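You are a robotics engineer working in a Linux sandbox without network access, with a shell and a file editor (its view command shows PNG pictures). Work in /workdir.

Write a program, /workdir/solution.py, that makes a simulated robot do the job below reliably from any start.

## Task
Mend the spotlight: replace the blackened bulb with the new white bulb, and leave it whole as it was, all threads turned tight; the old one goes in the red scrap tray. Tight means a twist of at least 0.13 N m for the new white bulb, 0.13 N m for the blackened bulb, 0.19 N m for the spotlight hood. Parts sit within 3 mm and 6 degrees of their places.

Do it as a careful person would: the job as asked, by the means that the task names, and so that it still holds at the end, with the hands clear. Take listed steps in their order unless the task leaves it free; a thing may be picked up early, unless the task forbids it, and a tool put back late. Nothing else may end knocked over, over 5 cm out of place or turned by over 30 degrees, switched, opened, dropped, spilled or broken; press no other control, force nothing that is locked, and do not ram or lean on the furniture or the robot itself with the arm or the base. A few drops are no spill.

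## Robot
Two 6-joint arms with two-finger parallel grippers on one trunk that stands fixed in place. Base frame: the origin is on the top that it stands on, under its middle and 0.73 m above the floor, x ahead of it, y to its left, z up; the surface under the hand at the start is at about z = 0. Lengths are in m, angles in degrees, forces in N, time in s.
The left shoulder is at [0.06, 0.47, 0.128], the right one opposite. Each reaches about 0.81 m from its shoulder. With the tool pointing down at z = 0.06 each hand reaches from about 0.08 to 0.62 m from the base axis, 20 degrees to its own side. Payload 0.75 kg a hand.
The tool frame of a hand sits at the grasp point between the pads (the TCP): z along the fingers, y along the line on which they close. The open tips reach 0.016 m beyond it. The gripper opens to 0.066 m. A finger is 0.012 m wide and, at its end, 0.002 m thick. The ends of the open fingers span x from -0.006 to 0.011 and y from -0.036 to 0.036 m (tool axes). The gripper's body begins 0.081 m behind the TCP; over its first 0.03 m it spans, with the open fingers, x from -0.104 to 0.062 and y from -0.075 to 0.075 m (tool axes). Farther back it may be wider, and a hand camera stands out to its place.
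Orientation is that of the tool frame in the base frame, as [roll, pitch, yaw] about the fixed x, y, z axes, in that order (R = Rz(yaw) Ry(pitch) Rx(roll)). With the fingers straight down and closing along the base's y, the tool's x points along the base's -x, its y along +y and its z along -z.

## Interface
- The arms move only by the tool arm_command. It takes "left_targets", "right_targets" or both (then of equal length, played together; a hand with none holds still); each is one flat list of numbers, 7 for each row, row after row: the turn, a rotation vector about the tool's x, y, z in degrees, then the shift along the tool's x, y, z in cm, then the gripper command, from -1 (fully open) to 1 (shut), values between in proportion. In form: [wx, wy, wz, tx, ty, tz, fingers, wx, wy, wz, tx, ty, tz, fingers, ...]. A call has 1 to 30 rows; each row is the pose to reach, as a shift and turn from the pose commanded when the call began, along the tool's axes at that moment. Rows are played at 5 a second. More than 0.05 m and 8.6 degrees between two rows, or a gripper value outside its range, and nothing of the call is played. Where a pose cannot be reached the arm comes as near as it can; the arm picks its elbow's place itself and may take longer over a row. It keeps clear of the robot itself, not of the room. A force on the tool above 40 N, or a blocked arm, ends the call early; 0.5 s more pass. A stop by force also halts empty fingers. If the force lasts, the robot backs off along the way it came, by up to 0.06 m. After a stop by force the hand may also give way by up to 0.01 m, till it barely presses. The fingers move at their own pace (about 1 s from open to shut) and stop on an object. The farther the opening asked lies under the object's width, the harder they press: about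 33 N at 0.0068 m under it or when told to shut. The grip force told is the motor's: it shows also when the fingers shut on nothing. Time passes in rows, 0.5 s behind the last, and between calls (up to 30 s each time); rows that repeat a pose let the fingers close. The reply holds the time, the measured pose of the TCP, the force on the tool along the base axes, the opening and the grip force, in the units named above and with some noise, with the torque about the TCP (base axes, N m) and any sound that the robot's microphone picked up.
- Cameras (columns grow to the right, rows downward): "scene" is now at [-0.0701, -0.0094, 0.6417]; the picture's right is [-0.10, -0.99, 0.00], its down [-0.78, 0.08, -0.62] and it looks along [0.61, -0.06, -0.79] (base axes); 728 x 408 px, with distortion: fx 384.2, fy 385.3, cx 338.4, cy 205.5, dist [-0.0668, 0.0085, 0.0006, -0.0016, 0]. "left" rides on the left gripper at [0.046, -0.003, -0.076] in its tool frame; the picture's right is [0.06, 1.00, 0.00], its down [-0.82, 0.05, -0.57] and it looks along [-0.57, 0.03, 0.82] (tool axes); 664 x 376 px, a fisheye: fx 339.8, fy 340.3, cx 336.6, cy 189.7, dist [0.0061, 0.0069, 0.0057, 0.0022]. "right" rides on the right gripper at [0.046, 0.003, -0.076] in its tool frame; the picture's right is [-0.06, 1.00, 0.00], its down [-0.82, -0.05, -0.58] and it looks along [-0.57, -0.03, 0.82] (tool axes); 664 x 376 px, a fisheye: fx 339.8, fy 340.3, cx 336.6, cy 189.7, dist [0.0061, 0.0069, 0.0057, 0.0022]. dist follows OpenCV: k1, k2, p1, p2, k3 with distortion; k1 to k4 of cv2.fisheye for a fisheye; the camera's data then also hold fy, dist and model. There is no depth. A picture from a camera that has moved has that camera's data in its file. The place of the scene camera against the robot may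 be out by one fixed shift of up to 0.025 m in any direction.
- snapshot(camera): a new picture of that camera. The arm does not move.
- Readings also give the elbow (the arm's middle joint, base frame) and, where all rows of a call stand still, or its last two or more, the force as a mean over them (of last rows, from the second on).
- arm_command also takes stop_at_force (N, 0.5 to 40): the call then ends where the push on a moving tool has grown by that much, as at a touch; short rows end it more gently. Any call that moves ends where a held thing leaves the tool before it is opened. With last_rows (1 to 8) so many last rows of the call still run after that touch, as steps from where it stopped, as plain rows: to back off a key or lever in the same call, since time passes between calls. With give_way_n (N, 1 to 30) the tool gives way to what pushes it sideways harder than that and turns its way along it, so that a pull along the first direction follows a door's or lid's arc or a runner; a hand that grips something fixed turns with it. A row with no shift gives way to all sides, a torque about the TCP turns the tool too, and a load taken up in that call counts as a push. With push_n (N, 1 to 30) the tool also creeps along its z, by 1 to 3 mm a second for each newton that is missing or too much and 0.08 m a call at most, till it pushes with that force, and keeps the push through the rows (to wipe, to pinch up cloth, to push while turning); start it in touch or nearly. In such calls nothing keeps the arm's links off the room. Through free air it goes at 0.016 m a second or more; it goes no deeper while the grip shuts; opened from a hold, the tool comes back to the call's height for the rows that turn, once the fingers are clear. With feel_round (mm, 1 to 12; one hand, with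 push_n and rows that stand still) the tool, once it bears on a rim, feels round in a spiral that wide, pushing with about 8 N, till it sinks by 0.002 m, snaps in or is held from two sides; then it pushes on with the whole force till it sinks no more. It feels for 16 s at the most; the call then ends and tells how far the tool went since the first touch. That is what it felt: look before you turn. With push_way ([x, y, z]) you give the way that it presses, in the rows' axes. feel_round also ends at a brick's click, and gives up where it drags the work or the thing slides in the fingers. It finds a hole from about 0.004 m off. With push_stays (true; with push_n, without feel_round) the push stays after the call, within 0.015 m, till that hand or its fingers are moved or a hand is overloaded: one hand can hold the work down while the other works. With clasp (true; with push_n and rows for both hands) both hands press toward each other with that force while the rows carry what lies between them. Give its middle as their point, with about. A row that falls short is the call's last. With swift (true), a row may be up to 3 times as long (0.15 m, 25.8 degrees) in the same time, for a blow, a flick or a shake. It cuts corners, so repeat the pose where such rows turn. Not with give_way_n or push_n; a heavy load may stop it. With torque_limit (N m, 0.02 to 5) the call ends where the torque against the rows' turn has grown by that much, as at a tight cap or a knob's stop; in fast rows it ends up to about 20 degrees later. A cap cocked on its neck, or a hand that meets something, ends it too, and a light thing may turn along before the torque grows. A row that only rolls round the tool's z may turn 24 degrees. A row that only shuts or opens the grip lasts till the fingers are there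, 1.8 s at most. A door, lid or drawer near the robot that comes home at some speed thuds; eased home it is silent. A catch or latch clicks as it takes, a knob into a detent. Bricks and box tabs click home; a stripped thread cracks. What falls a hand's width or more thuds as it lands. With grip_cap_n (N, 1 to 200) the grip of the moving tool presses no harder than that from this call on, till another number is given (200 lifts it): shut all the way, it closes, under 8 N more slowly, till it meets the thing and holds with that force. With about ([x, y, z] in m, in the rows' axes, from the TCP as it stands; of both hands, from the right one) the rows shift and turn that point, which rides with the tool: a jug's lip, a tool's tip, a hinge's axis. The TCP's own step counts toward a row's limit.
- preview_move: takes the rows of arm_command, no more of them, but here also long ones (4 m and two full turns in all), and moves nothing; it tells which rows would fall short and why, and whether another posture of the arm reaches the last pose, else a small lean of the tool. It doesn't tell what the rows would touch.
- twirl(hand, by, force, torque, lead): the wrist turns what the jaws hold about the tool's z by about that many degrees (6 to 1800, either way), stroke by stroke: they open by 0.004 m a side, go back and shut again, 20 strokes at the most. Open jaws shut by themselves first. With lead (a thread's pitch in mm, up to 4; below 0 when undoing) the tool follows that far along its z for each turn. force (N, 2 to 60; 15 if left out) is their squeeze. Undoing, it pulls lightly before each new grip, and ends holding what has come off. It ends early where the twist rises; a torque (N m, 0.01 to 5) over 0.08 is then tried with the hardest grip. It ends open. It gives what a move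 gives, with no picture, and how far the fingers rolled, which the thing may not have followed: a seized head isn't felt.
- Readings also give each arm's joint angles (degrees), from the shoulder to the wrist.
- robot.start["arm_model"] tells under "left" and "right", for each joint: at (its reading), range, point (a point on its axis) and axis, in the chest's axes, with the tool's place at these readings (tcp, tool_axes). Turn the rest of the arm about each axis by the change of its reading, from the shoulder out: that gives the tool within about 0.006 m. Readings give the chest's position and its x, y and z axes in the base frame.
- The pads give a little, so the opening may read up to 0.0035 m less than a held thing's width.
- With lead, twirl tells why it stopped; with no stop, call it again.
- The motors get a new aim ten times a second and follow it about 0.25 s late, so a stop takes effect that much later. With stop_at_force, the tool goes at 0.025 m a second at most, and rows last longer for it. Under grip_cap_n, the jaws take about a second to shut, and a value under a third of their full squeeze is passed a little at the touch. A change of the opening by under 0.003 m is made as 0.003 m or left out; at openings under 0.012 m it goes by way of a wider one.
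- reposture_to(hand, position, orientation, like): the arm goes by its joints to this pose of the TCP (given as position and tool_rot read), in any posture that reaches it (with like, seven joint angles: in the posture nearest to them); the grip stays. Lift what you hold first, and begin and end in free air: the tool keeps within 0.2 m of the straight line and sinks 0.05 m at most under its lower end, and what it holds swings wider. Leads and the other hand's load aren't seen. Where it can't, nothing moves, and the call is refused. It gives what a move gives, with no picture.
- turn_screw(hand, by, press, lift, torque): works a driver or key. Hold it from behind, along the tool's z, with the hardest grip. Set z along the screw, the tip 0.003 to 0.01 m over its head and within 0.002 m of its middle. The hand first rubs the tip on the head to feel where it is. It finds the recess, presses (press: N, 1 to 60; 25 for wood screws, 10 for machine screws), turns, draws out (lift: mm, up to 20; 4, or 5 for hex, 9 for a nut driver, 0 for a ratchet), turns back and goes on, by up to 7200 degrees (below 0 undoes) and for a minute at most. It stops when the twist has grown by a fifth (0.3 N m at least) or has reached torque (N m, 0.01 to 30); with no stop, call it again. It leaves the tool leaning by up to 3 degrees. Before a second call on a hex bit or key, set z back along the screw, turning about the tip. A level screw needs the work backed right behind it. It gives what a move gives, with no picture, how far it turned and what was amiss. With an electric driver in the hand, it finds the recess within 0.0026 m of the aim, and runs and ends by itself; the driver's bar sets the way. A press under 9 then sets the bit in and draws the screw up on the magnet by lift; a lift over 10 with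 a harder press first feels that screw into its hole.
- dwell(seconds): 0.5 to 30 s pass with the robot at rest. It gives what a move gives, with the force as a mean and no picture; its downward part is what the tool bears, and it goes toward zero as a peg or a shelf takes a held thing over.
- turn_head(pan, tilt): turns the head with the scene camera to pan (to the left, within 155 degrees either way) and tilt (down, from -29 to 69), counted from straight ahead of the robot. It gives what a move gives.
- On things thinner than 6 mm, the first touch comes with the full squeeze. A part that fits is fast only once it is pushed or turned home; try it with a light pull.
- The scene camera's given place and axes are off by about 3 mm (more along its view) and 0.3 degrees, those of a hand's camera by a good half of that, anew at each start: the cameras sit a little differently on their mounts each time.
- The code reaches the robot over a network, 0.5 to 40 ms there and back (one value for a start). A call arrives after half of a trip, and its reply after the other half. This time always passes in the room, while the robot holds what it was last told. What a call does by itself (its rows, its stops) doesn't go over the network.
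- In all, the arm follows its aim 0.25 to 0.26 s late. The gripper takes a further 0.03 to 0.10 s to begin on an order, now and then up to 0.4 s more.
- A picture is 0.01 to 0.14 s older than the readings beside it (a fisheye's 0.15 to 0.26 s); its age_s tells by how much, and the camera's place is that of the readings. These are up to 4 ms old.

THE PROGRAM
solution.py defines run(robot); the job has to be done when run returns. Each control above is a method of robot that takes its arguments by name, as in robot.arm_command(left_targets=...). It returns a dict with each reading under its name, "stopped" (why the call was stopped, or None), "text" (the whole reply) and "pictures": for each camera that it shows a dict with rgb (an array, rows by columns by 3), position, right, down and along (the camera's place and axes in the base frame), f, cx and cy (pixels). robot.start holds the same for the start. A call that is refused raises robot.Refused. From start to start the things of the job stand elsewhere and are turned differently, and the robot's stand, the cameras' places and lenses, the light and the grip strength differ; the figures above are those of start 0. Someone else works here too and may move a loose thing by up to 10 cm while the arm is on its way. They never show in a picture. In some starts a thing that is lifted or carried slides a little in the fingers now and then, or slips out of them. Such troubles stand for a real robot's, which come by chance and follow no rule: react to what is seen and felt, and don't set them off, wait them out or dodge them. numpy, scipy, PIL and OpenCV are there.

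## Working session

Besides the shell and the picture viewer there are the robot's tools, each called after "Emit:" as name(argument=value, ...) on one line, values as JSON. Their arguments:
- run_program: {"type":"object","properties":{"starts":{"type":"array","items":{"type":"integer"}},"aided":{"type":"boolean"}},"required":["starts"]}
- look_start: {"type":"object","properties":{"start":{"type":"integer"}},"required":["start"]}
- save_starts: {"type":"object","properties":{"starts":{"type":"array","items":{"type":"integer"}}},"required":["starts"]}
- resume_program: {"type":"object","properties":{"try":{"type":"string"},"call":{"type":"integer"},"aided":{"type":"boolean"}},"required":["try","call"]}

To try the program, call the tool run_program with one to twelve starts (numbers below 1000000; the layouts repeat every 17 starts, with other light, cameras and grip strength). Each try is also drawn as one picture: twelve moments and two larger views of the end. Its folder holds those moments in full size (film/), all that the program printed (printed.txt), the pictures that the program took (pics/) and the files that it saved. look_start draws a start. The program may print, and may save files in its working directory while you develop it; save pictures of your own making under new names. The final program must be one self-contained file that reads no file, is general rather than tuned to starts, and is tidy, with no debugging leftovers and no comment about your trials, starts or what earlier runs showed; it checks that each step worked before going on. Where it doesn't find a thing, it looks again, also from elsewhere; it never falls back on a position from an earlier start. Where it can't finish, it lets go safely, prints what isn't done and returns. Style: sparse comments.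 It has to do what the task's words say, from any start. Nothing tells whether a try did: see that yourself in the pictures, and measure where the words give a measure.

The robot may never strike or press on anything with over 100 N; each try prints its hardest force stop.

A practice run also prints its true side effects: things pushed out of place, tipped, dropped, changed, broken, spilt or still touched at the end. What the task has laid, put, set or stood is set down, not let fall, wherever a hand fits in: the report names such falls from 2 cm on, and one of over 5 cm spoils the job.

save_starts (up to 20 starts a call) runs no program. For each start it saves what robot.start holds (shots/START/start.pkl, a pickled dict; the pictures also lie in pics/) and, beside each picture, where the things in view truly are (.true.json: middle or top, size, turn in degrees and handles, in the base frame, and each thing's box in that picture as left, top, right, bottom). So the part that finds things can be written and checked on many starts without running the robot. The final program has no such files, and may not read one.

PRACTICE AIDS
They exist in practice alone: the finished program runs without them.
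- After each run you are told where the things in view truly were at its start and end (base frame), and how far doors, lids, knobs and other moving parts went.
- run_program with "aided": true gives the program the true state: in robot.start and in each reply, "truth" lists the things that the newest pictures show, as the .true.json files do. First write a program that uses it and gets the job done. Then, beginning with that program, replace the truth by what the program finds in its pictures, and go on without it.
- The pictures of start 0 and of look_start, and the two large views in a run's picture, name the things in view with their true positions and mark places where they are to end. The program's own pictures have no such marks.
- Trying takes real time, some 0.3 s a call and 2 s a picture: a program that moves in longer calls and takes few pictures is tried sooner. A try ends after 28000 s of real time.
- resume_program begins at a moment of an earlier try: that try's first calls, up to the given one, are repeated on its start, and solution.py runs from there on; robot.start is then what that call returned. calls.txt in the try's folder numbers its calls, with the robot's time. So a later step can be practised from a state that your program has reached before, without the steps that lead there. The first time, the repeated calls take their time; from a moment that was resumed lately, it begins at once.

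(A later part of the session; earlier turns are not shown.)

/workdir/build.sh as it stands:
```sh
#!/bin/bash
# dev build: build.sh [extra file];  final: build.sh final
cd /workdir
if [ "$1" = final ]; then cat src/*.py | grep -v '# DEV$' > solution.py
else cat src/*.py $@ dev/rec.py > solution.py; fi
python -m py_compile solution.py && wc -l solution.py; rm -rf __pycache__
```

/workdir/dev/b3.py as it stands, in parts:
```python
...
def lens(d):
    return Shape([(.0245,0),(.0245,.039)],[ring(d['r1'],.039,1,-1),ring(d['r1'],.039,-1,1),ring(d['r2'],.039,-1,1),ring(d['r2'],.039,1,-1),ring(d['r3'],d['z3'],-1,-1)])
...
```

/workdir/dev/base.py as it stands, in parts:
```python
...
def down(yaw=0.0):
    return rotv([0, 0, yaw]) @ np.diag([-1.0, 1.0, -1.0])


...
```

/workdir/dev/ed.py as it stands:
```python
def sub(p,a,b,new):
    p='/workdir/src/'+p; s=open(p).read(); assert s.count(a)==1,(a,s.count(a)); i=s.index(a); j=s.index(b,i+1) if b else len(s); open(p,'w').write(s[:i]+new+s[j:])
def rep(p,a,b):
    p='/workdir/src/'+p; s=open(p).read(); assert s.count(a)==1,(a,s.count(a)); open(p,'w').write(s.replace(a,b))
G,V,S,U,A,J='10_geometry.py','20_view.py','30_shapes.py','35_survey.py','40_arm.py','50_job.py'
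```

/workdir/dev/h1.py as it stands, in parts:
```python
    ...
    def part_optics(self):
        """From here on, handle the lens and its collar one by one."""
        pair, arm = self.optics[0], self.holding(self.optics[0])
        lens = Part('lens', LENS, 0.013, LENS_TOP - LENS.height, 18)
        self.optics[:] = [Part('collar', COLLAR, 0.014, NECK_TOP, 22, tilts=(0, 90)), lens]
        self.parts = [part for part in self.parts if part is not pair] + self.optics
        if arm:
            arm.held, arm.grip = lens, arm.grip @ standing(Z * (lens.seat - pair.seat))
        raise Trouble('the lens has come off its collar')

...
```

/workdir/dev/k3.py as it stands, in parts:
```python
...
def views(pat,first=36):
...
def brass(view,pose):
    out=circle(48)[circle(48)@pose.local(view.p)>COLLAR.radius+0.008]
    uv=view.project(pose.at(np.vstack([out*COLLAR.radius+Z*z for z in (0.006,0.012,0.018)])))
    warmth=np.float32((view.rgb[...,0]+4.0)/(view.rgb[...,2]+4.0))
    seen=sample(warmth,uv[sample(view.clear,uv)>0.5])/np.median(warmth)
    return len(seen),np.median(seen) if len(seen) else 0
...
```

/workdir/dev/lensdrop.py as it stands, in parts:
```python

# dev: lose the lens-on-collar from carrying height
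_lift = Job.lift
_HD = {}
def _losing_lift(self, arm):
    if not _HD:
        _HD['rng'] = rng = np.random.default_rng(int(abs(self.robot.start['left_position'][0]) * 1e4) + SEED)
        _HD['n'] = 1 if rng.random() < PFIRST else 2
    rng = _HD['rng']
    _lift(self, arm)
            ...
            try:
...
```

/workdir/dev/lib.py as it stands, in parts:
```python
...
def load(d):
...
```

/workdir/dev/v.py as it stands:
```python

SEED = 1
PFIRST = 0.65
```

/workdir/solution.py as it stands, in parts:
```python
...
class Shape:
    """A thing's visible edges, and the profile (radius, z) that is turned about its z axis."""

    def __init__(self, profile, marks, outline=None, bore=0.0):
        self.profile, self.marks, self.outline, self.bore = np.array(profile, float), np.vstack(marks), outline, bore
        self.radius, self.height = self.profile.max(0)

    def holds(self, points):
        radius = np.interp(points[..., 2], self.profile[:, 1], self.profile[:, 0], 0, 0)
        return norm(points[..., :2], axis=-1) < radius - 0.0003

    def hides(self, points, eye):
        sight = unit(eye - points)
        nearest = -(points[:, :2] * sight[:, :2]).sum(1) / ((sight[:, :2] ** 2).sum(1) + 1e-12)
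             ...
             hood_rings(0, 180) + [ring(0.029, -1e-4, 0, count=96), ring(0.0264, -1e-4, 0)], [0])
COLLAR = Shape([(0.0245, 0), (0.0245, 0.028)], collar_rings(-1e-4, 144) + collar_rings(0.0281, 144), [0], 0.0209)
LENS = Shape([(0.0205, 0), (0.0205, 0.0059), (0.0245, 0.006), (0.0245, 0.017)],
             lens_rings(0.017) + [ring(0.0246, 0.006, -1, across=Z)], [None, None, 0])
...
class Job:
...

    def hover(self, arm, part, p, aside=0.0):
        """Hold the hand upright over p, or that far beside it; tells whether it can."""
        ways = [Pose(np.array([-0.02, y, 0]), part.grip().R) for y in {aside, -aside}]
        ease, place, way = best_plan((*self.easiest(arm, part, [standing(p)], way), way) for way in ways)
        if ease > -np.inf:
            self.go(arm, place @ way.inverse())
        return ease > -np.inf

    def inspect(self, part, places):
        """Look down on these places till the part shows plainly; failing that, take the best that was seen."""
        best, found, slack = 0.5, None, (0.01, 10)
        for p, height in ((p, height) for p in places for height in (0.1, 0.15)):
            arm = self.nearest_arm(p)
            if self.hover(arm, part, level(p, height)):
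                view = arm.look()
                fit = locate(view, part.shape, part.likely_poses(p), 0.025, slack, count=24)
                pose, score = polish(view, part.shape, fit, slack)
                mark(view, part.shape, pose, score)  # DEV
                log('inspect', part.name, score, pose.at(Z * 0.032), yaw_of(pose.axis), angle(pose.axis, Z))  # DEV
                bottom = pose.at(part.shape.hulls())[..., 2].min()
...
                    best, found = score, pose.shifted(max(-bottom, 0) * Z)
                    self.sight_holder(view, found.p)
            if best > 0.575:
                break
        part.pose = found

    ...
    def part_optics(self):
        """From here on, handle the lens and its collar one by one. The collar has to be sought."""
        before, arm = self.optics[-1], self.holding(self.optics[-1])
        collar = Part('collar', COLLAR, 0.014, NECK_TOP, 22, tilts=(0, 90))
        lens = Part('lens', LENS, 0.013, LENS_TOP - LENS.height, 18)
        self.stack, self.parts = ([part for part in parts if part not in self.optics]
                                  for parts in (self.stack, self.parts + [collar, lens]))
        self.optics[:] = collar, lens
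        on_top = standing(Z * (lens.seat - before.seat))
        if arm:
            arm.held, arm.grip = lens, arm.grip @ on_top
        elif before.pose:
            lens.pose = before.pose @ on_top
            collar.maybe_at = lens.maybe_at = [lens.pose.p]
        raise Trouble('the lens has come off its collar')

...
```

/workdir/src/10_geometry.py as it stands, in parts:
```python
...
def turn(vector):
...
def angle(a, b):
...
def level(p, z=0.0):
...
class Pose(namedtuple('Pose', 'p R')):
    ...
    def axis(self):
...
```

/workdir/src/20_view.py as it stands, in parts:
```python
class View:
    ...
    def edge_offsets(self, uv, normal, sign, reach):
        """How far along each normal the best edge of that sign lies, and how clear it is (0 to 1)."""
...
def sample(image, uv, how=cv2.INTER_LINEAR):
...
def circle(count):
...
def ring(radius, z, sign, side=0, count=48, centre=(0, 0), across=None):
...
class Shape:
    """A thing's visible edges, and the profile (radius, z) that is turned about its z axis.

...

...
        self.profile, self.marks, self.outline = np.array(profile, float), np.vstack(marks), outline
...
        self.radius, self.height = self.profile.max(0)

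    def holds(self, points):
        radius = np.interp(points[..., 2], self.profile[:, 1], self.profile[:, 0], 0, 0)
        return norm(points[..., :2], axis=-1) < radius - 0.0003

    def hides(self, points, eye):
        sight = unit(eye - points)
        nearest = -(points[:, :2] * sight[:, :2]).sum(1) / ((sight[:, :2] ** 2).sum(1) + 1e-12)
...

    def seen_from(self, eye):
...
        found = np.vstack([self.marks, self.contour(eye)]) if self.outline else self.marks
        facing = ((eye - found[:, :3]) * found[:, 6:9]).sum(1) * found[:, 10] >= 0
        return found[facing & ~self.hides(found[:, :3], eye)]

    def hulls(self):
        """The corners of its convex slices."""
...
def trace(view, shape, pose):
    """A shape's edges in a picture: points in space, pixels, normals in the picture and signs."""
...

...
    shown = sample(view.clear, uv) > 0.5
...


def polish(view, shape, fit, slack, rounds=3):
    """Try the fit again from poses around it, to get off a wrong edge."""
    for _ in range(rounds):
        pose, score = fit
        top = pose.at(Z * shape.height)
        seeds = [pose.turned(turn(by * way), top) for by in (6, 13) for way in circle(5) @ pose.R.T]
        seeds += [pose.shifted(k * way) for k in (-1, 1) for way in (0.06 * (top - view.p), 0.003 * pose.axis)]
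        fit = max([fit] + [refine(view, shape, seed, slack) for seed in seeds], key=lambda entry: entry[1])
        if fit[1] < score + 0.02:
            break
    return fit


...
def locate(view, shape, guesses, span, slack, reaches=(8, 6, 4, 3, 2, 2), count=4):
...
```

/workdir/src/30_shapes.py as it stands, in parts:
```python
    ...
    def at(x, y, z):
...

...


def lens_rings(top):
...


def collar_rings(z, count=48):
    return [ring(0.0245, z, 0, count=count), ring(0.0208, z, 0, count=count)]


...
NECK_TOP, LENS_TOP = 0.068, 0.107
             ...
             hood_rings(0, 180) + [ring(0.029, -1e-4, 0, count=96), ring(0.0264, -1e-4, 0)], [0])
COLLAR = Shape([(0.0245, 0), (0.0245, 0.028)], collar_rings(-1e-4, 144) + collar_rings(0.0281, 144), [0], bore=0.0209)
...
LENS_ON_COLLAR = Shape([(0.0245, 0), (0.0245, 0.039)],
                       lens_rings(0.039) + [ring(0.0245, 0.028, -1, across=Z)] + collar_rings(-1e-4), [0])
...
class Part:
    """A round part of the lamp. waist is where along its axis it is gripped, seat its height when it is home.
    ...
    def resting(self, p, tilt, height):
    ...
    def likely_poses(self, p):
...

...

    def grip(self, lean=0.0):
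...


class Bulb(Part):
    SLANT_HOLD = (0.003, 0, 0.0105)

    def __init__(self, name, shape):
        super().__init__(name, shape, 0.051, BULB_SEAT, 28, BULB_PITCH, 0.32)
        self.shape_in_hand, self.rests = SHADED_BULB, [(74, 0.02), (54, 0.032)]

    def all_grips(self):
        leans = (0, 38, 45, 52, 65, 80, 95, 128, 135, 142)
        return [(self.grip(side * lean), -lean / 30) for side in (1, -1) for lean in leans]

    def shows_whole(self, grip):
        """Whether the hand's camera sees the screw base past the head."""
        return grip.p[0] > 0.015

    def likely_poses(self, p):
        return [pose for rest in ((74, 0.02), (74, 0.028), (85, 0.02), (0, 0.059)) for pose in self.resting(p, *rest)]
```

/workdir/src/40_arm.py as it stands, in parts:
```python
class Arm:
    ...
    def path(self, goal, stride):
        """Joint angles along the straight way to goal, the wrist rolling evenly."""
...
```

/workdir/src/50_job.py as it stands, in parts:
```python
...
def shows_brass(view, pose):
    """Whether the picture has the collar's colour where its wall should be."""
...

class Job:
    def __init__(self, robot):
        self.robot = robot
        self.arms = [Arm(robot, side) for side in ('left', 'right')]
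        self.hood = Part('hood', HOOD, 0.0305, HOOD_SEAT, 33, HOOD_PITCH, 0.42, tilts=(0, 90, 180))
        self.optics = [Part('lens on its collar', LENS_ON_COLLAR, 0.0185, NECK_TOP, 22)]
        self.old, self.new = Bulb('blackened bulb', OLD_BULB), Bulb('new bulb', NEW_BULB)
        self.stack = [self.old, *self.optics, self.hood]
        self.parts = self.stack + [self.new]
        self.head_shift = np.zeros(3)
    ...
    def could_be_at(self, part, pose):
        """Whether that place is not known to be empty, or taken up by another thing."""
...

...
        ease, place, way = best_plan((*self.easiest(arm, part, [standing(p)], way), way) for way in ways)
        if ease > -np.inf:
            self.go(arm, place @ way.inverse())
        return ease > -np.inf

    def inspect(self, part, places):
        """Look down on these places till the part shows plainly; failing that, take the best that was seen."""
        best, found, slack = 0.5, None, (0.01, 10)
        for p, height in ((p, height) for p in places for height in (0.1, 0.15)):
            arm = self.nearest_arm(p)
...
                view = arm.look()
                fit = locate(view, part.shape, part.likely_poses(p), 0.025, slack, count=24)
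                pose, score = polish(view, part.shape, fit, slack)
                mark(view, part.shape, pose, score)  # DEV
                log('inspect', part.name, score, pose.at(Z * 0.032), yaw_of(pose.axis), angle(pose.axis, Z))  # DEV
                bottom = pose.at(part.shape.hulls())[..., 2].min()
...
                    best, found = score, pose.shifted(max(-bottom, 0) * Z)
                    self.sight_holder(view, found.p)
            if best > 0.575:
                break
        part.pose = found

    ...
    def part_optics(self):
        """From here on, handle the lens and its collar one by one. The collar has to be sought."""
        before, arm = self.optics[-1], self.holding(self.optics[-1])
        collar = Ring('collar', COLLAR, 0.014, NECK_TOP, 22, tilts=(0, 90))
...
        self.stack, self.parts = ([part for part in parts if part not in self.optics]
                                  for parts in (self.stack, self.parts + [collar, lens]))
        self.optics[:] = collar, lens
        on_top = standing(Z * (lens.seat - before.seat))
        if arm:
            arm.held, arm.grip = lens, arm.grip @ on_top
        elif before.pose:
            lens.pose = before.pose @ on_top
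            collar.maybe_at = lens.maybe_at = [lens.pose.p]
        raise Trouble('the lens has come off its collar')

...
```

```bash
cd /workdir/dev && grep -c "underside\|class Ring\|agrees_all_round" ../src/*.py; python - <<'E'
from ed import *
rep(V,'''    """A thing's visible edges, and the profile (radius, z) that is turned about its z axis."""

    def __init__(self, profile, marks, outline=None, bore=0.0):
        self.profile, self.marks, self.outline, self.bore = np.array(profile, float), np.vstack(marks), outline, bore
''','''    """A thing's visible edges, and the profile (radius, z) that is turned about its z axis.

    underside is the shape of the same thing when it lies upside down."""

    def __init__(self, profile, marks, outline=None, bore=0.0, underside=None):
        self.profile, self.marks, self.outline = np.array(profile, float), np.vstack(marks), outline
        self.bore, self.underside = bore, underside
''')
rep(V,'''    def seen_from(self, eye):
''','''    def seen_from(self, eye):
        if self.underside and eye[2] < 0:
            mirror, lift = np.r_[[1, 1, -1] * 3, 1, 1], np.eye(11)[2] * self.height
            return self.underside.seen_from(eye * mirror[:3] + lift[:3]) * mirror + lift
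''')
rep(V,'''def polish(view, shape, fit, slack, rounds=3):
''','''def agrees_all_round(view, shape, pose):
    """Whether the picture bears the edges out on every side, and not just along one or two."""
    _, uv, normal, sign = trace(view, shape, pose)
    shown = sample(view.clear, uv) > 0.5
    offset, clarity = view.edge_offsets(uv[shown], normal[shown], sign[shown], 2)
    halves = (uv[shown] - uv[shown].mean(0)) @ circle(12)[:, :2].T > 0
    return np.all((clarity * np.exp(-0.5 * offset ** 2)) @ halves > 0.33 * halves.sum(0))


def polish(view, shape, fit, slack, rounds=3):
''')
sub(S,"LENS = Shape([(0.0205","LENS_ON_COLLAR = Shape",'''UPTURNED_LENS = Shape([(0.0245, 0), (0.0245, 0.011), (0.0198, 0.0111), (0.0187, 0.017)],
                      [ring(0.0246, 0, -1, across=Z), *rim_rings(0.0245, 0.011), ring(0.0198, 0.0112, 1, count=96),
                       ring(0.0187, 0.017, -1, count=96), *rim_rings(0.0165, 0.017), ring(0.0165, 0.0073, -1, -1)],
                      [0, None, None])
LENS = Shape([(0.0187, 0), (0.0198, 0.0059), (0.0245, 0.006), (0.0245, 0.017)],
             lens_rings(0.017) + [ring(0.0246, 0.006, -1, across=Z)], [None, None, 0], underside=UPTURNED_LENS)
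''')
sub(S,"def lens_rings(top):","def collar_rings",'''def rim_rings(radius, z):
    """An edge that darkens outward on its near side and brightens on its far side."""
    return [ring(radius, z, -1, 1), ring(radius, z, 1, -1)]


def lens_rings(top):
    return [*rim_rings(0.0245, top), *rim_rings(0.0165, top), ring(0.0165, top - 0.0038, -1, -1)]


''')
rep(S,"[0], 0.0209)","[0], bore=0.0209)")
rep(S,'''class Bulb(Part):
''','''class Ring(Part):
    """A short part. To keep clear of the table, slanting fingers hold it with their very tips."""

    def grip(self, lean=0.0):
        grip = super().grip(lean)
        return grip if abs(lean) in (0, 90) else Pose((0.004, 0, 0.012) - self.shape.height / 2 * grip.axis, grip.R)


class Bulb(Part):
''')
rep(J,"collar = Part('collar'","collar = Ring('collar'")
rep(J,"lens = Part('lens', LENS, 0.013, LENS_TOP - LENS.height, 18)","lens = Ring('lens', LENS, 0.013, LENS_TOP - LENS.height, 18, tilts=(0, 90, 180))")
rep(J,'''    def hover(self, arm, part, p, aside=0.0):
        """Hold the hand upright over p, or that far beside it; tells whether it can."""
        ways = [Pose(np.array([-0.02, y, 0]), part.grip().R) for y in {aside, -aside}]
''','''    def hover(self, arm, part, p, aside=0.0, lean=0.0):
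        """Hold the hand over p, or that far beside it; tells whether it can."""
        ways = [Pose(np.array([-0.02, y, 0]), part.grip(lean).R) for y in {aside, -aside}]
''')
rep(J,"            if self.hover(arm, part, level(p, height)):","            if any(self.hover(arm, part, level(p, height), lean=lean) for lean in (0, -25)):")
rep(J,'''                if score > best and -0.016 < bottom < 0.042 and self.could_be_at(part, pose):
''','''                if score > best and -0.016 < bottom < 0.042 and self.could_be_at(part, pose) \\
                        and agrees_all_round(view, part.shape, pose):
''')
E
cat > m6.py <<'E'
from k3 import *
part=Ring('lens', LENS, 0.013, 0.09, 18, tilts=(0, 90, 180)); slack=(0.01,10)
for pat in ('inspect lens 0','inspect lens on'):
  for run,pic,v,p,s in views(pat,39):
    c=p.at(Z*(0.013 if pat.endswith('0') else 0.035))
    if s<0.3 or (pat.endswith('on') and c[2]>0.025): continue
    fit=locate(v,LENS,part.likely_poses(c+[0.006,-0.005,0]),0.025,slack,count=24); q,sc=polish(v,LENS,fit,slack)
    each=[polish(v,LENS,locate(v,LENS,part.resting(c,*r),0.025,slack,count=8),slack) for r in part.rests]
    print(run,pic,'%.2f -> %.2f'%(s,sc),'%.0f'%angle(q.axis,Z),agrees_all_round(v,LENS,q),' | '.join('%.2f %.0f'%(b,angle(a.axis,Z)) for a,b in each))
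E
python m6.py
```

```text
../src/10_geometry.py:0
../src/20_view.py:0
../src/30_shapes.py:0
../src/35_survey.py:0
../src/40_arm.py:0
../src/50_job.py:0
039_start75 20 0.84 -> 0.84 1 True 0.83 1 | 0.17 90 | 0.41 178
039_start76 19 0.82 -> 0.81 1 True 0.81 1 | 0.12 93 | 0.41 178
044_start210 45 0.89 -> 0.88 14 True 0.88 14 | 0.27 95 | 0.34 161
044_start210 49 0.86 -> 0.84 0 True 0.84 0 | 0.14 87 | 0.41 179
045_start261 37 0.67 -> 0.64 27 True 0.65 27 | 0.25 92 | 0.28 168
045_start261 42 0.69 -> 0.66 24 True 0.66 24 | 0.27 97 | 0.29 168
045_start261 47 0.71 -> 0.70 23 True 0.70 23 | 0.25 96 | 0.27 171
045_start261 52 0.69 -> 0.66 22 True 0.66 22 | 0.26 82 | 0.30 166
046_start408 43 0.85 -> 0.82 1 True 0.82 1 | 0.16 95 | 0.41 179
046_start411 34 0.70 -> 0.85 180 True 0.68 1 | 0.47 54 | 0.85 179
046_start413 33 0.62 -> 0.61 19 True 0.62 20 | 0.23 92 | 0.34 160
046_start415 34 0.71 -> 0.70 15 True 0.70 15 | 0.48 74 | 0.69 165
046_start417 30 0.84 -> 0.83 1 True 0.83 1 | 0.15 96 | 0.43 179
046_start419 33 0.40 -> 0.31 78 False 0.41 43 | 0.28 91 | 0.30 168
046_start419 34 0.35 -> 0.36 10 False 0.33 8 | 0.27 94 | 0.22 171
046_start419 36 0.40 -> 0.29 94 False 0.42 19 | 0.28 87 | 0.28 170
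046_start419 37 0.32 -> 0.31 91 False 0.37 15 | 0.30 91 | 0.41 161
046_start419 44 0.37 -> 0.40 20 False 0.38 19 | 0.28 88 | 0.29 163
046_start419 45 0.38 -> 0.32 14 False 0.31 5 | 0.24 90 | 0.44 163
046_start419 49 0.42 -> 0.30 82 False 0.42 13 | 0.30 82 | 0.30 168
046_start419 50 0.32 -> 0.30 9 False 0.32 14 | 0.28 90 | 0.26 150
046_start419 57 0.40 -> 0.39 12 False 0.40 18 | 0.28 84 | 0.29 166
046_start419 58 0.37 -> 0.30 91 False 0.38 15 | 0.26 67 | 0.45 163
046_start419 62 0.40 -> 0.28 88 False 0.40 22 | 0.31 84 | 0.27 168
046_start419 63 0.31 -> 0.30 79 False 0.32 12 | 0.31 91 | 0.35 156
046_start419 70 0.41 -> 0.27 91 False 0.44 28 | 0.28 84 | 0.31 169
046_start419 71 0.32 -> 0.31 80 False 0.33 15 | 0.27 102 | 0.41 167
046_start419 73 0.39 -> 0.29 88 False 0.39 11 | 0.32 80 | 0.30 169
046_start419 83 0.41 -> 0.43 18 True 0.42 25 | 0.27 82 | 0.27 172
046_start419 84 0.38 -> 0.32 16 False 0.37 16 | 0.24 90 | 0.44 161
046_start419 86 0.41 -> 0.28 89 False 0.43 21 | 0.28 85 | 0.28 173
046_start419 87 0.38 -> 0.28 2 False 0.38 14 | 0.32 90 | 0.25 168
046_start419 96 0.38 -> 0.29 79 False 0.38 18 | 0.28 83 | 0.29 167
046_start419 97 0.31 -> 0.28 90 False 0.33 12 | 0.30 90 | 0.42 166
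046_start419 101 0.40 -> 0.29 93 False 0.38 17 | 0.31 92 | 0.27 168
046_start419 102 0.38 -> 0.30 80 False 0.30 6 | 0.29 90 | 0.39 156
045_start261 22 0.63 -> 0.69 28 True 0.69 27 | 0.27 101 | 0.29 157
045_start261 23 0.67 -> 0.71 27 True 0.71 27 | 0.33 99 | 0.36 159
045_start261 24 0.68 -> 0.57 27 True 0.57 19 | 0.20 98 | 0.27 169
045_start261 27 0.63 -> 0.70 27 True 0.69 28 | 0.23 94 | 0.26 155
045_start261 28 0.65 -> 0.67 27 True 0.67 28 | 0.29 94 | 0.39 152
045_start261 29 0.70 -> 0.57 28 True 0.56 28 | 0.25 103 | 0.27 177
045_start261 30 0.72 -> 0.56 27 True 0.56 14 | 0.24 86 | 0.35 177
046_start411 19 0.68 -> 0.82 179 True 0.67 5 | 0.27 97 | 0.82 179
046_start411 23 0.65 -> 0.84 179 True 0.67 1 | 0.21 95 | 0.84 179
046_start411 24 0.67 -> 0.83 179 True 0.67 6 | 0.26 94 | 0.82 179
046_start413 18 0.31 -> 0.58 20 True 0.59 20 | 0.23 82 | 0.27 173
046_start413 24 0.64 -> 0.52 26 True 0.52 25 | 0.24 94 | 0.33 156
046_start415 18 0.57 -> 0.74 164 True 0.64 15 | 0.49 84 | 0.75 164
046_start415 19 0.57 -> 0.74 165 True 0.65 14 | 0.49 72 | 0.74 165
046_start415 21 0.35 -> 0.72 15 True 0.72 15 | 0.45 81 | 0.65 165
046_start415 22 0.35 -> 0.70 14 True 0.69 14 | 0.53 70 | 0.68 165
046_start415 25 0.57 -> 0.75 164 True 0.64 16 | 0.47 83 | 0.75 164
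046_start415 26 0.61 -> 0.74 165 True 0.68 15 | 0.53 72 | 0.74 165
046_start415 27 0.51 -> 0.63 15 True 0.63 15 | 0.43 82 | 0.58 165
046_start415 28 0.58 -> 0.69 15 True 0.69 15 | 0.47 87 | 0.62 165
046_start419 25 0.38 -> 0.42 18 True 0.42 18 | 0.30 94 | 0.31 175
```

```bash
cd /workdir/dev && python - <<'E'
from ed import *
rep(J,'''class Job:
''','''def make_out(view, part, p):
    """How the part lies near p, and how well the picture agrees. An underside passes for a top, but not the reverse."""
    shape, slack = part.shape, (0.01, 10)

    def fit(guesses):
        return polish(view, shape, locate(view, shape, guesses, 0.025, slack, count=24), slack)
    pose, score = fit(part.likely_poses(p))
    if shape.underside and pose.axis[2] > 0.5:
        upturned = fit([pose @ Pose(Z * shape.height, turn(X * 180))])
        if upturned[1] > 0.78 * score:
            return upturned
    return pose, score


class Job:
''')
rep(J,'''                fit = locate(view, part.shape, part.likely_poses(p), 0.025, slack, count=24)
                pose, score = polish(view, part.shape, fit, slack)
''','''                pose, score = make_out(view, part, p)
''')
rep(J,"best, found, slack = 0.5, None, (0.01, 10)","best, found = 0.5, None")
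E
cat > m6.py <<'E'
from k3 import *
part=Ring('lens', LENS, 0.013, 0.09, 18, tilts=(0, 90, 180)); slack=(0.01,10); B=[]
for pat in ('inspect lens 0','inspect lens on'):
  for run,pic,v,p,s in views(pat,37):
    c=p.at(Z*(0.013 if pat.endswith('0') else 0.035))
    if pat.endswith('on') and s>.5: B.append((round(float(brass(v,p)[1]),2),brass(v,p)[0],round(1000*p.p[2]),f'{run[:3]}_{run[9:]}:{pic}'))
    if s<0.3 or (pat.endswith('on') and c[2]>0.025) or '419' in run: continue
    q,sc=make_out(v,part,c+[0.006,-0.005,0])
    print(run[9:],pic,'%.2f'%sc,'%.0f'%angle(q.axis,Z),end='; ')
print(); B.sort(); print([b for b in B if b[2]<-9]); print([b for b in B if b[2]>=-9][:14]); print(sorted(b[2] for b in B))
E
python m6.py
```

```text
75 20 0.84 1; 76 19 0.81 1; 210 45 0.88 14; 210 49 0.84 0; 261 37 0.64 27; 261 42 0.66 24; 261 47 0.70 23; 261 52 0.66 22; 408 43 0.82 1; 411 34 0.85 180; 413 33 0.61 19; 415 34 0.69 165; 417 30 0.83 1; 261 22 0.69 28; 261 23 0.71 27; 261 24 0.57 27; 261 27 0.70 27; 261 28 0.67 27; 261 29 0.57 28; 261 30 0.56 27; 411 19 0.82 179; 411 23 0.84 179; 411 24 0.83 179; 413 18 0.58 20; 413 24 0.52 26; 415 18 0.74 164; 415 19 0.74 165; 415 21 0.65 165; 415 22 0.68 165; 415 25 0.75 164; 415 26 0.74 165; 415 27 0.57 165; 415 28 0.61 165; 
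[(0.0, 0, -17, '046_413:24'), (0.0, 0, -16, '045_261:30'), (0.0, 0, -12, '045_261:24'), (0.0, 0, -12, '045_261:29'), (0.87, 63, -21, '046_415:28'), (0.88, 63, -20, '046_415:27'), (0.89, 51, -13, '045_261:23'), (0.89, 51, -12, '045_261:28'), (0.9, 45, -12, '045_261:27'), (0.9, 48, -12, '045_261:22'), (1.0, 48, -28, '046_411:23'), (1.0, 54, -27, '046_411:24'), (1.01, 12, -28, '046_411:19'), (1.03, 60, -19, '046_415:26'), (1.05, 60, -19, '046_415:19'), (1.05, 60, -18, '046_415:18'), (1.05, 60, -17, '046_415:25')]
[(0.88, 54, 17, '044_299:18'), (1.0, 54, 9, '044_210:42'), (1.01, 48, 16, '046_417:22'), (1.32, 48, 0, '046_412:44'), (1.35, 51, 11, '046_409:23'), (1.36, 48, -7, '038_74:31'), (1.38, 51, -8, '039_74:18'), (1.39, 45, -1, '037_4:17'), (1.39, 48, -3, '043_113:17'), (1.39, 48, -2, '043_2017:17'), (1.39, 48, 0, '038_77:17'), (1.39, 51, -9, '042_113:17'), (1.4, 48, -3, '043_62:17'), (1.4, 48, 0, '046_412:19')]
[-28, -28, -27, -21, -20, -19, -19, -18, -17, -17, -16, -13, -12, -12, -12, -12, -12, -9, -9, -8, -7, -6, -4, -4, -3, -3, -3, -2, -2, -2, -2, -2, -1, -1, -1, -1, -1, -1, -1, -1, -1, -1, -1, -1, -1, -1, -1, -1, -1, -1, -1, -1, -1, -1, -1, -1, 0, 0, 0, 0, 0, 0, 0, 0, 0, 0, 0, 1, 1, 1, 1, 2, 2, 2, 3, 3, 3, 3, 4, 5, 8, 8, 9, 11, 11, 16, 17]
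```

```bash
cd /workdir/dev && python - <<'E'
from ed import *
rep(J,'''                bottom = pose.at(part.shape.hulls())[..., 2].min()
''','''                if part.shape is LENS_ON_COLLAR and score > 0.55 and not shows_brass(view, pose):
                    part.pose = pose
                    self.part_optics()
                bottom = pose.at(part.shape.hulls())[..., 2].min()
''')
rep(J,'''            lens.pose = before.pose @ on_top
            collar.maybe_at = lens.maybe_at = [lens.pose.p]
''','''            seen = before.pose @ on_top
            collar.maybe_at = lens.maybe_at = [seen.p]
            lens.pose = seen if seen.p[2] > 0.02 else None
''')
E
cd ..; ./build.sh dev/v.py dev/lensdrop.py; awk 'length>120 && !/# DEV/' src/*.py
cat > dev/endstate.py <<'E'
"""endstate.py RUN : last seen truth of the parts in aided dev runs"""
from lib import *
for d in sorted(glob.glob(f'/workdir/runs/{sys.argv[1]}_start*')):
    T={}
    for n,kw,r in load(d):
        for t in r.get('truth',[]): T[t['name']]=t
    print(os.path.basename(d),' | '.join(f"{k.split()[0][:5]} z{T[k]['centre'][2]} t{T[k].get('tilt',0)}" for k in ('spotlight hood','frosted lens','reflector collar','new white bulb','blackened bulb') if k in T))
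E
```

```text
1789 solution.py
```

Emit:
run_program(starts=[411,413,415,419,417,420,421,422,423,424], aided=true)

```text
start 411: the program ran to its end; ended at 1020 s after 631 calls; force stops 0; side effects: none; picture: runs/047_start411/film.png
truly, at the start (base frame, m): swivel spotlight middle [0.349, -0.057, 0.034], turned -103.0 degrees; frosted lens middle [0.305, -0.047, 0.099], turned -103.0 degrees; new white bulb middle [0.283, -0.248, 0.023], turned -151.0 degrees; spotlight hood middle [0.305, -0.047, 0.086], turned -103.0 degrees; dud tray top [0.201, 0.15, 0.004], turned -59.0 degrees; bulb board middle [0.257, -0.228, 0.015], turned -79.0 degrees; red scrap tray middle [0.201, 0.15, 0.015], turned -59.0 degrees; leaflet middle [0.602, -0.034, 0.133], turned -90.0 degrees
truly, at the end (base frame, m): swivel spotlight middle [0.349, -0.057, 0.034], turned -103.0 degrees; reflector collar middle [0.238, -0.114, 0.021], turned 35.0 degrees; frosted lens middle [0.259, -0.084, 0.033], turned -147.0 degrees; new white bulb middle [0.283, -0.248, 0.023], turned -151.0 degrees; spotlight hood middle [0.051, -0.114, 0.026], turned -92.0 degrees; blackened bulb middle [0.305, -0.047, 0.058], turned -103.0 degrees; dud tray top [0.201, 0.15, 0.004], turned -59.0 degrees; yellow napkin middle [0.287, 0.592, 0.023], its own corners [[0.274, 0.602, 0.007], [0.323, 0.527, 0.005], [0.292, 0.556, 0.046], [0.3, 0.644, 0.005]], 15% lying open; white linen tub middle [0.3, 0.595, 0.015], turned -90.0 degrees; bulb board middle [0.257, -0.228, 0.015], turned -79.0 degrees; red scrap tray middle [0.201, 0.15, 0.015], turned -59.0 degrees
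Trying to take off the lens and collar: drop
Trying to take off the lens and collar: the lens has come off its collar
Trying to take off the lens and collar: the lens cannot be taken
Trying to take off the lens and collar: the lens is not in sight
Trying to take off the lens and collar: the lens cannot be taken
Trying to take off the lens and collar: the lens is not in sight
Trying to take off the lens and collar: the lens cannot be taken
Trying to take off the lens and collar: the lens cannot be taken
Not done: take off the lens and collar, put the blackened bulb in the tray, screw the new bulb in, put the collar and lens back, screw the hood on, clear the hands

start 413: the program ran to its end; ended at 834 s after 650 calls; force stops 0; side effects: none; picture: runs/047_start413/film.png
truly, at the start (base frame, m): swivel spotlight middle [0.311, -0.023, 0.034], turned -96.0 degrees; frosted lens middle [0.266, -0.019, 0.099], turned -96.0 degrees; new white bulb middle [0.301, -0.199, 0.015], turned -110.0 degrees; spotlight hood middle [0.266, -0.019, 0.086], turned -96.0 degrees; dud tray top [0.288, 0.179, 0.004], turned -70.0 degrees; red scrap tray middle [0.288, 0.179, 0.015], turned -70.0 degrees; bulb board middle [0.208, -0.236, 0.015], turned -69.0 degrees; leaflet middle [0.573, -0.023, 0.133], turned -99.0 degrees
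truly, at the end (base frame, m): swivel spotlight middle [0.31, -0.024, 0.034], turned -96.0 degrees; reflector collar middle [0.265, -0.02, 0.082], turned 2.0 degrees; frosted lens middle [0.265, -0.02, 0.099], turned -83.0 degrees; spotlight hood middle [0.265, -0.02, 0.086], turned -108.0 degrees; blackened bulb middle [0.281, 0.181, 0.019], turned -65.0 degrees; dud tray top [0.288, 0.179, 0.004], turned -70.0 degrees; yellow napkin middle [0.287, 0.592, 0.023], its own corners [[0.274, 0.602, 0.007], [0.323, 0.527, 0.005], [0.292, 0.556, 0.046], [0.3, 0.644, 0.005]], 15% lying open; white linen tub middle [0.3, 0.595, 0.015], turned -90.0 degrees; bulb board middle [0.208, -0.236, 0.015], turned -69.0 degrees; red scrap tray middle [0.288, 0.179, 0.015], turned -70.0 degrees
Trying to take off the lens and collar: drop
Trying to take off the lens and collar: the lens has come off its collar

start 415: the program ran to its end; ended at 458 s after 266 calls; force stops 0; side effects: none; picture: runs/047_start415/film.png
truly, at the start (base frame, m): swivel spotlight middle [0.157, 0.077, 0.034], turned -89.0 degrees; frosted lens middle [0.112, 0.076, 0.099], turned -89.0 degrees; new white bulb middle [0.285, -0.097, 0.023], turned 48.0 degrees; spotlight hood middle [0.112, 0.076, 0.086], turned -89.0 degrees; dud tray top [0.277, 0.296, 0.004], turned -81.0 degrees; red scrap tray middle [0.277, 0.296, 0.015], turned -81.0 degrees; yellow napkin middle [0.287, 0.692, 0.023], its own corners [[0.274, 0.702, 0.007], [0.323, 0.627, 0.005], [0.292, 0.656, 0.046], [0.3, 0.744, 0.005]], 15% lying open; white linen tub middle [0.3, 0.695, 0.015], turned -90.0 degrees; bulb board middle [0.278, -0.136, 0.015], turned -108.0 degrees
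truly, at the end (base frame, m): swivel spotlight middle [0.157, 0.077, 0.034], turned -89.0 degrees; reflector collar middle [0.14, 0.015, 0.026], turned 14.0 degrees; frosted lens middle [0.42, -0.088, 0.009], turned -58.0 degrees; new white bulb middle [0.285, -0.097, 0.023], turned 48.0 degrees; spotlight hood middle [0.061, 0.243, 0.026], turned 169.0 degrees; blackened bulb middle [0.112, 0.076, 0.058], turned -89.0 degrees; dud tray top [0.277, 0.296, 0.004], turned -81.0 degrees; red scrap tray middle [0.277, 0.296, 0.015], turned -81.0 degrees; yellow napkin middle [0.287, 0.692, 0.023], its own corners [[0.274, 0.702, 0.007], [0.323, 0.627, 0.005], [0.292, 0.656, 0.046], [0.3, 0.744, 0.005]], 15% lying open; white linen tub middle [0.3, 0.695, 0.015], turned -90.0 degrees; bulb board middle [0.278, -0.136, 0.015], turned -108.0 degrees
Trying to take off the lens and collar: drop
Trying to take off the lens and collar: the lens has come off its collar
Trying to take off the lens and collar: the lens cannot be taken
Trying to take off the lens and collar: the lens cannot be taken
Trying to take off the lens and collar: the lens cannot be taken
Trying to take off the lens and collar: the lens cannot be taken
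Trying to take off the lens and collar: the lens cannot be taken
Trying to take off the lens and collar: the lens cannot be taken
Not done: take off the lens and collar, put the blackened bulb in the tray, screw the new bulb in, put the collar and lens back, screw the hood on, clear the hands

start 419: the program ran to its end; ended at 1173 s after 760 calls; force stops 0; side effects: none; picture: runs/047_start419/film.png
truly, at the start (base frame, m): swivel spotlight middle [0.201, 0.021, 0.034], turned -69.0 degrees; frosted lens middle [0.159, 0.005, 0.099], turned -69.0 degrees; new white bulb middle [0.278, -0.204, 0.023], turned -124.0 degrees; spotlight hood middle [0.159, 0.005, 0.086], turned -69.0 degrees; dud tray top [0.286, 0.254, 0.004], turned -81.0 degrees; leaflet middle [0.547, -0.1, 0.133], turned -106.0 degrees; bulb board middle [0.243, -0.189, 0.015], turned -56.0 degrees; red scrap tray middle [0.286, 0.254, 0.015], turned -81.0 degrees
truly, at the end (base frame, m): swivel spotlight middle [0.201, 0.021, 0.034], turned -69.0 degrees; reflector collar middle [0.103, 0.106, 0.014], turned -168.0 degrees; frosted lens middle [0.724, 0.676, 0.009], turned -35.0 degrees; new white bulb middle [0.278, -0.204, 0.023], turned -124.0 degrees; spotlight hood middle [0.092, 0.166, 0.026], turned -89.0 degrees; blackened bulb middle [0.159, 0.005, 0.058], turned -69.0 degrees; dud tray top [0.286, 0.254, 0.004], turned -81.0 degrees; yellow napkin middle [0.287, 0.642, 0.023], its own corners [[0.274, 0.652, 0.007], [0.323, 0.577, 0.005], [0.292, 0.606, 0.046], [0.3, 0.694, 0.005]], 15% lying open; white linen tub middle [0.3, 0.645, 0.015], turned -90.0 degrees; red scrap tray middle [0.286, 0.254, 0.015], turned -81.0 degrees; bulb board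 middle [0.243, -0.189, 0.015], turned -56.0 degrees
Trying to take off the lens and collar: drop
Trying to take off the lens and collar: the lens has come off its collar
Trying to take off the lens and collar: the lens is not in sight
Trying to take off the lens and collar: the lens is not in sight
Trying to take off the lens and collar: the lens is not in sight
Trying to take off the lens and collar: the lens is not in sight
Trying to take off the lens and collar: the lens is not in sight
Trying to take off the lens and collar: the lens is not in sight
Not done: take off the lens and collar, put the blackened bulb in the tray, screw the new bulb in, put the collar and lens back, screw the hood on, clear the hands

start 417: the program ran to its end; ended at 681 s after 507 calls; force stops 0; side effects: none; picture: runs/047_start417/film.png
truly, at the start (base frame, m): swivel spotlight middle [0.262, 0.09, 0.034], turned -89.0 degrees; frosted lens middle [0.217, 0.089, 0.099], turned -89.0 degrees; new white bulb middle [0.082, -0.048, 0.015], turned 164.0 degrees; spotlight hood middle [0.217, 0.089, 0.086], turned -89.0 degrees; dud tray top [0.162, 0.277, 0.004], turned -113.0 degrees; red scrap tray middle [0.162, 0.277, 0.015], turned -113.0 degrees; leaflet middle [0.496, 0.076, 0.133], turned -91.0 degrees
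truly, at the end (base frame, m): swivel spotlight middle [0.26, 0.092, 0.034], turned -91.0 degrees; frosted lens middle [0.215, 0.092, 0.099], turned -80.0 degrees; spotlight hood middle [0.215, 0.092, 0.086], turned -130.0 degrees; blackened bulb middle [0.172, 0.284, 0.019], turned 166.0 degrees; dud tray top [0.162, 0.277, 0.004], turned -113.0 degrees; yellow napkin middle [0.187, 0.692, 0.023], its own corners [[0.174, 0.702, 0.007], [0.223, 0.627, 0.005], [0.192, 0.656, 0.046], [0.2, 0.744, 0.005]], 15% lying open; red scrap tray middle [0.162, 0.277, 0.015], turned -113.0 degrees; white linen tub middle [0.2, 0.695, 0.015], turned -90.0 degrees
Trying to take off the lens and collar: drop
Trying to screw the hood on: the hood is not where it was

start 420: the program ran to its end; ended at 403 s after 263 calls; force stops 3, the hardest at 52 N; side effects: none; picture: runs/047_start420/film.png
truly, at the start (base frame, m): swivel spotlight middle [0.179, -0.137, 0.034], turned -65.0 degrees; frosted lens middle [0.138, -0.156, 0.099], turned -65.0 degrees; new white bulb middle [0.211, -0.383, 0.019], turned -115.0 degrees; spotlight hood middle [0.138, -0.156, 0.086], turned -65.0 degrees; dud tray top [0.246, 0.094, 0.004], turned -94.0 degrees; yellow napkin middle [0.287, 0.492, 0.023], its own corners [[0.274, 0.502, 0.007], [0.323, 0.427, 0.005], [0.292, 0.456, 0.046], [0.3, 0.544, 0.005]], 15% lying open; white linen tub middle [0.3, 0.495, 0.015], turned -90.0 degrees; bulb board middle [0.254, -0.318, 0.015], turned -87.0 degrees; leaflet middle [0.543, -0.097, 0.133], turned -94.0 degrees; red scrap tray middle [0.246, 0.094, 0.015], turned -94.0 degrees
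truly, at the end (base frame, m): 
Trying to take off the lens and collar: drop
Trying to take off the lens and collar: the lens has come off its collar
Trying to take off the lens and collar: the right arm was stopped: stopped in row 9 (right hand): the force on the tool passed its limit at 41 N (the readings are from after the stop); the commanded pose is now the measured one
Trying to take off the lens and collar: the lens cannot be taken
Trying to take off the lens and collar: the right arm was stopped: stopped in row 9 (right hand): the force on the tool passed its limit at 46 N (the readings are from after the stop); the commanded pose is now the measured one
Trying to take off the lens and collar: the lens cannot be taken
Trying to take off the lens and collar: the right arm was stopped: stopped in row 8 (right hand): the force on the tool passed its limit at 52 N (the readings are from after the stop); the commanded pose is now the measured one
Trying to take off the lens and collar: the lens cannot be taken
Not done: take off the lens and collar, put the blackened bulb in the tray, screw the new bulb in, put the collar and lens back, screw the hood on, clear the hands

start 421: the program ran to its end; ended at 628 s after 502 calls; force stops 0; side effects: none; picture: runs/047_start421/film.png
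truly, at the start (base frame, m): swivel spotlight middle [0.349, 0.013, 0.034], turned -91.0 degrees; frosted lens middle [0.304, 0.013, 0.099], turned -91.0 degrees; new white bulb middle [0.195, -0.236, 0.015], turned -120.0 degrees; spotlight hood middle [0.304, 0.013, 0.086], turned -91.0 degrees; dud tray top [0.296, 0.212, 0.004], turned -63.0 degrees; red scrap tray middle [0.296, 0.212, 0.015], turned -63.0 degrees; bulb board middle [0.225, -0.156, 0.015], turned -112.0 degrees; leaflet middle [0.581, 0.007, 0.133], turned -94.0 degrees
truly, at the end (base frame, m): swivel spotlight middle [0.345, 0.017, 0.034], turned -94.0 degrees; frosted lens middle [0.301, 0.019, 0.099], turned -42.0 degrees; spotlight hood middle [0.3, 0.02, 0.086], turned -112.0 degrees; blackened bulb middle [0.303, 0.252, 0.019], turned -140.0 degrees; dud tray top [0.296, 0.212, 0.004], turned -63.0 degrees; yellow napkin middle [0.287, 0.642, 0.023], its own corners [[0.274, 0.652, 0.007], [0.323, 0.577, 0.005], [0.292, 0.606, 0.046], [0.3, 0.694, 0.005]], 15% lying open; white linen tub middle [0.3, 0.645, 0.015], turned -90.0 degrees; red scrap tray middle [0.296, 0.212, 0.015], turned -63.0 degrees; bulb board middle [0.225, -0.156, 0.015], turned -112.0 degrees
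Trying to take off the lens and collar: drop

start 422: the program ran to its end; ended at 1086 s after 895 calls; force stops 0; side effects: none; picture: runs/047_start422/film.png
truly, at the start (base frame, m): swivel spotlight middle [0.315, -0.026, 0.034], turned -69.0 degrees; frosted lens middle [0.273, -0.043, 0.099], turned -69.0 degrees; new white bulb middle [0.262, -0.157, 0.015], turned -65.0 degrees; spotlight hood middle [0.273, -0.043, 0.086], turned -69.0 degrees; dud tray top [0.235, 0.195, 0.004], turned -88.0 degrees; bulb board middle [0.229, -0.25, 0.015], turned -125.0 degrees; red scrap tray middle [0.235, 0.195, 0.015], turned -88.0 degrees; leaflet middle [0.605, -0.061, 0.133], turned -89.0 degrees
truly, at the end (base frame, m): swivel spotlight middle [0.314, -0.028, 0.034], turned -68.0 degrees; frosted lens middle [0.272, -0.044, 0.099], turned 37.0 degrees; new white bulb middle [0.272, -0.045, 0.058], turned 65.0 degrees; spotlight hood middle [0.272, -0.045, 0.086], turned -72.0 degrees; blackened bulb middle [0.232, 0.207, 0.019], turned -24.0 degrees; dud tray top [0.235, 0.196, 0.004], turned -88.0 degrees; yellow napkin middle [0.287, 0.592, 0.023], its own corners [[0.274, 0.602, 0.007], [0.323, 0.527, 0.005], [0.292, 0.556, 0.046], [0.3, 0.644, 0.005]], 15% lying open; white linen tub middle [0.3, 0.595, 0.015], turned -90.0 degrees; bulb board middle [0.229, -0.25, 0.015], turned -125.0 degrees; red scrap tray middle [0.235, 0.196, 0.015], turned -88.0 degrees
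Trying to take off the lens and collar: drop
Trying to take off the lens and collar: the lens has come off its collar

start 423: the program ran to its end; ended at 1941 s after 1229 calls; force stops 1, the hardest at 50 N; side effects: none; picture: runs/047_start423/film.png
truly, at the start (base frame, m): swivel spotlight middle [0.223, -0.041, 0.034], turned -74.0 degrees; frosted lens middle [0.18, -0.053, 0.099], turned -74.0 degrees; new white bulb middle [0.234, -0.264, 0.019], turned -101.0 degrees; spotlight hood middle [0.18, -0.053, 0.086], turned -74.0 degrees; dud tray top [0.233, 0.189, 0.004], turned -109.0 degrees; bulb board middle [0.282, -0.244, 0.015], turned -86.0 degrees; red scrap tray middle [0.233, 0.189, 0.015], turned -109.0 degrees; leaflet middle [0.579, 0.003, 0.133], turned -94.0 degrees
truly, at the end (base frame, m): swivel spotlight middle [0.223, -0.041, 0.034], turned -74.0 degrees; reflector collar middle [0.162, -0.136, 0.023], turned -77.0 degrees; frosted lens middle [0.113, -0.173, 0.009], turned -62.0 degrees; new white bulb middle [0.179, -0.053, 0.058], turned 1.0 degrees; spotlight hood middle [-0.006, -0.112, 0.026], turned 24.0 degrees; blackened bulb middle [0.257, 0.226, 0.019], turned -154.0 degrees; dud tray top [0.233, 0.189, 0.004], turned -109.0 degrees; yellow napkin middle [0.287, 0.592, 0.023], its own corners [[0.274, 0.602, 0.007], [0.323, 0.527, 0.005], [0.292, 0.556, 0.046], [0.3, 0.644, 0.005]], 15% lying open; white linen tub middle [0.3, 0.595, 0.015], turned -90.0 degrees; bulb board middle [0.282, -0.244, 0.015], turned -86.0 degrees; red scrap tray middle [0.233, 0.189, 0.015], turned -109.0 degrees
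Trying to take off the lens and collar: drop
Trying to take off the lens and collar: the lens has come off its collar
Trying to take off the lens and collar: the collar is not in sight
Trying to take off the lens and collar: the collar is not in sight
Trying to take off the lens and collar: the collar is not in sight
Trying to take off the lens and collar: the collar is not in sight
Trying to put the collar and lens back: the right arm was stopped: stopped in row 8 (right hand): the force on the tool passed its limit at 50 N (the readings are from after the stop); the commanded pose is now the measured one
Trying to put the collar and lens back: the collar cannot be taken
Trying to put the collar and lens back: the collar cannot be taken
Trying to put the collar and lens back: the collar is not where it was
Trying to put the collar and lens back: the collar cannot be taken
Trying to put the collar and lens back: the collar cannot be taken
Trying to put the collar and lens back: the collar cannot be taken
Trying to put the collar and lens back: the collar cannot be taken
Not done: put the collar and lens back, screw the hood on, clear the hands

start 424: the program ran to its end; ended at 898 s after 680 calls; force stops 0; side effects: none; picture: runs/047_start424/film.png
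truly, at the start (base frame, m): swivel spotlight middle [0.301, 0.002, 0.034], turned -81.0 degrees; frosted lens middle [0.257, -0.005, 0.099], turned -81.0 degrees; new white bulb middle [0.386, -0.273, 0.015], turned -99.0 degrees; spotlight hood middle [0.257, -0.005, 0.086], turned -81.0 degrees; dud tray top [0.284, 0.24, 0.004], turned -83.0 degrees; red scrap tray middle [0.284, 0.24, 0.015], turned -83.0 degrees; bulb board middle [0.25, -0.193, 0.015], turned -79.0 degrees; leaflet middle [0.564, -0.029, 0.133], turned -96.0 degrees
truly, at the end (base frame, m): swivel spotlight middle [0.3, 0.001, 0.034], turned -80.0 degrees; frosted lens middle [0.256, -0.007, 0.099], turned 85.0 degrees; spotlight hood middle [0.256, -0.007, 0.086], turned 10.0 degrees; blackened bulb middle [0.274, 0.244, 0.019], turned -76.0 degrees; dud tray top [0.284, 0.24, 0.004], turned -83.0 degrees; yellow napkin middle [0.287, 0.642, 0.023], its own corners [[0.274, 0.652, 0.007], [0.323, 0.577, 0.005], [0.292, 0.606, 0.046], [0.3, 0.694, 0.005]], 15% lying open; white linen tub middle [0.3, 0.645, 0.015], turned -90.0 degrees; red scrap tray middle [0.284, 0.24, 0.015], turned -83.0 degrees; bulb board middle [0.25, -0.193, 0.015], turned -79.0 degrees
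Trying to take off the lens and collar: drop
Trying to take off the lens and collar: the lens has come off its collar
Trying to screw the hood on: the hood is not where it was
```

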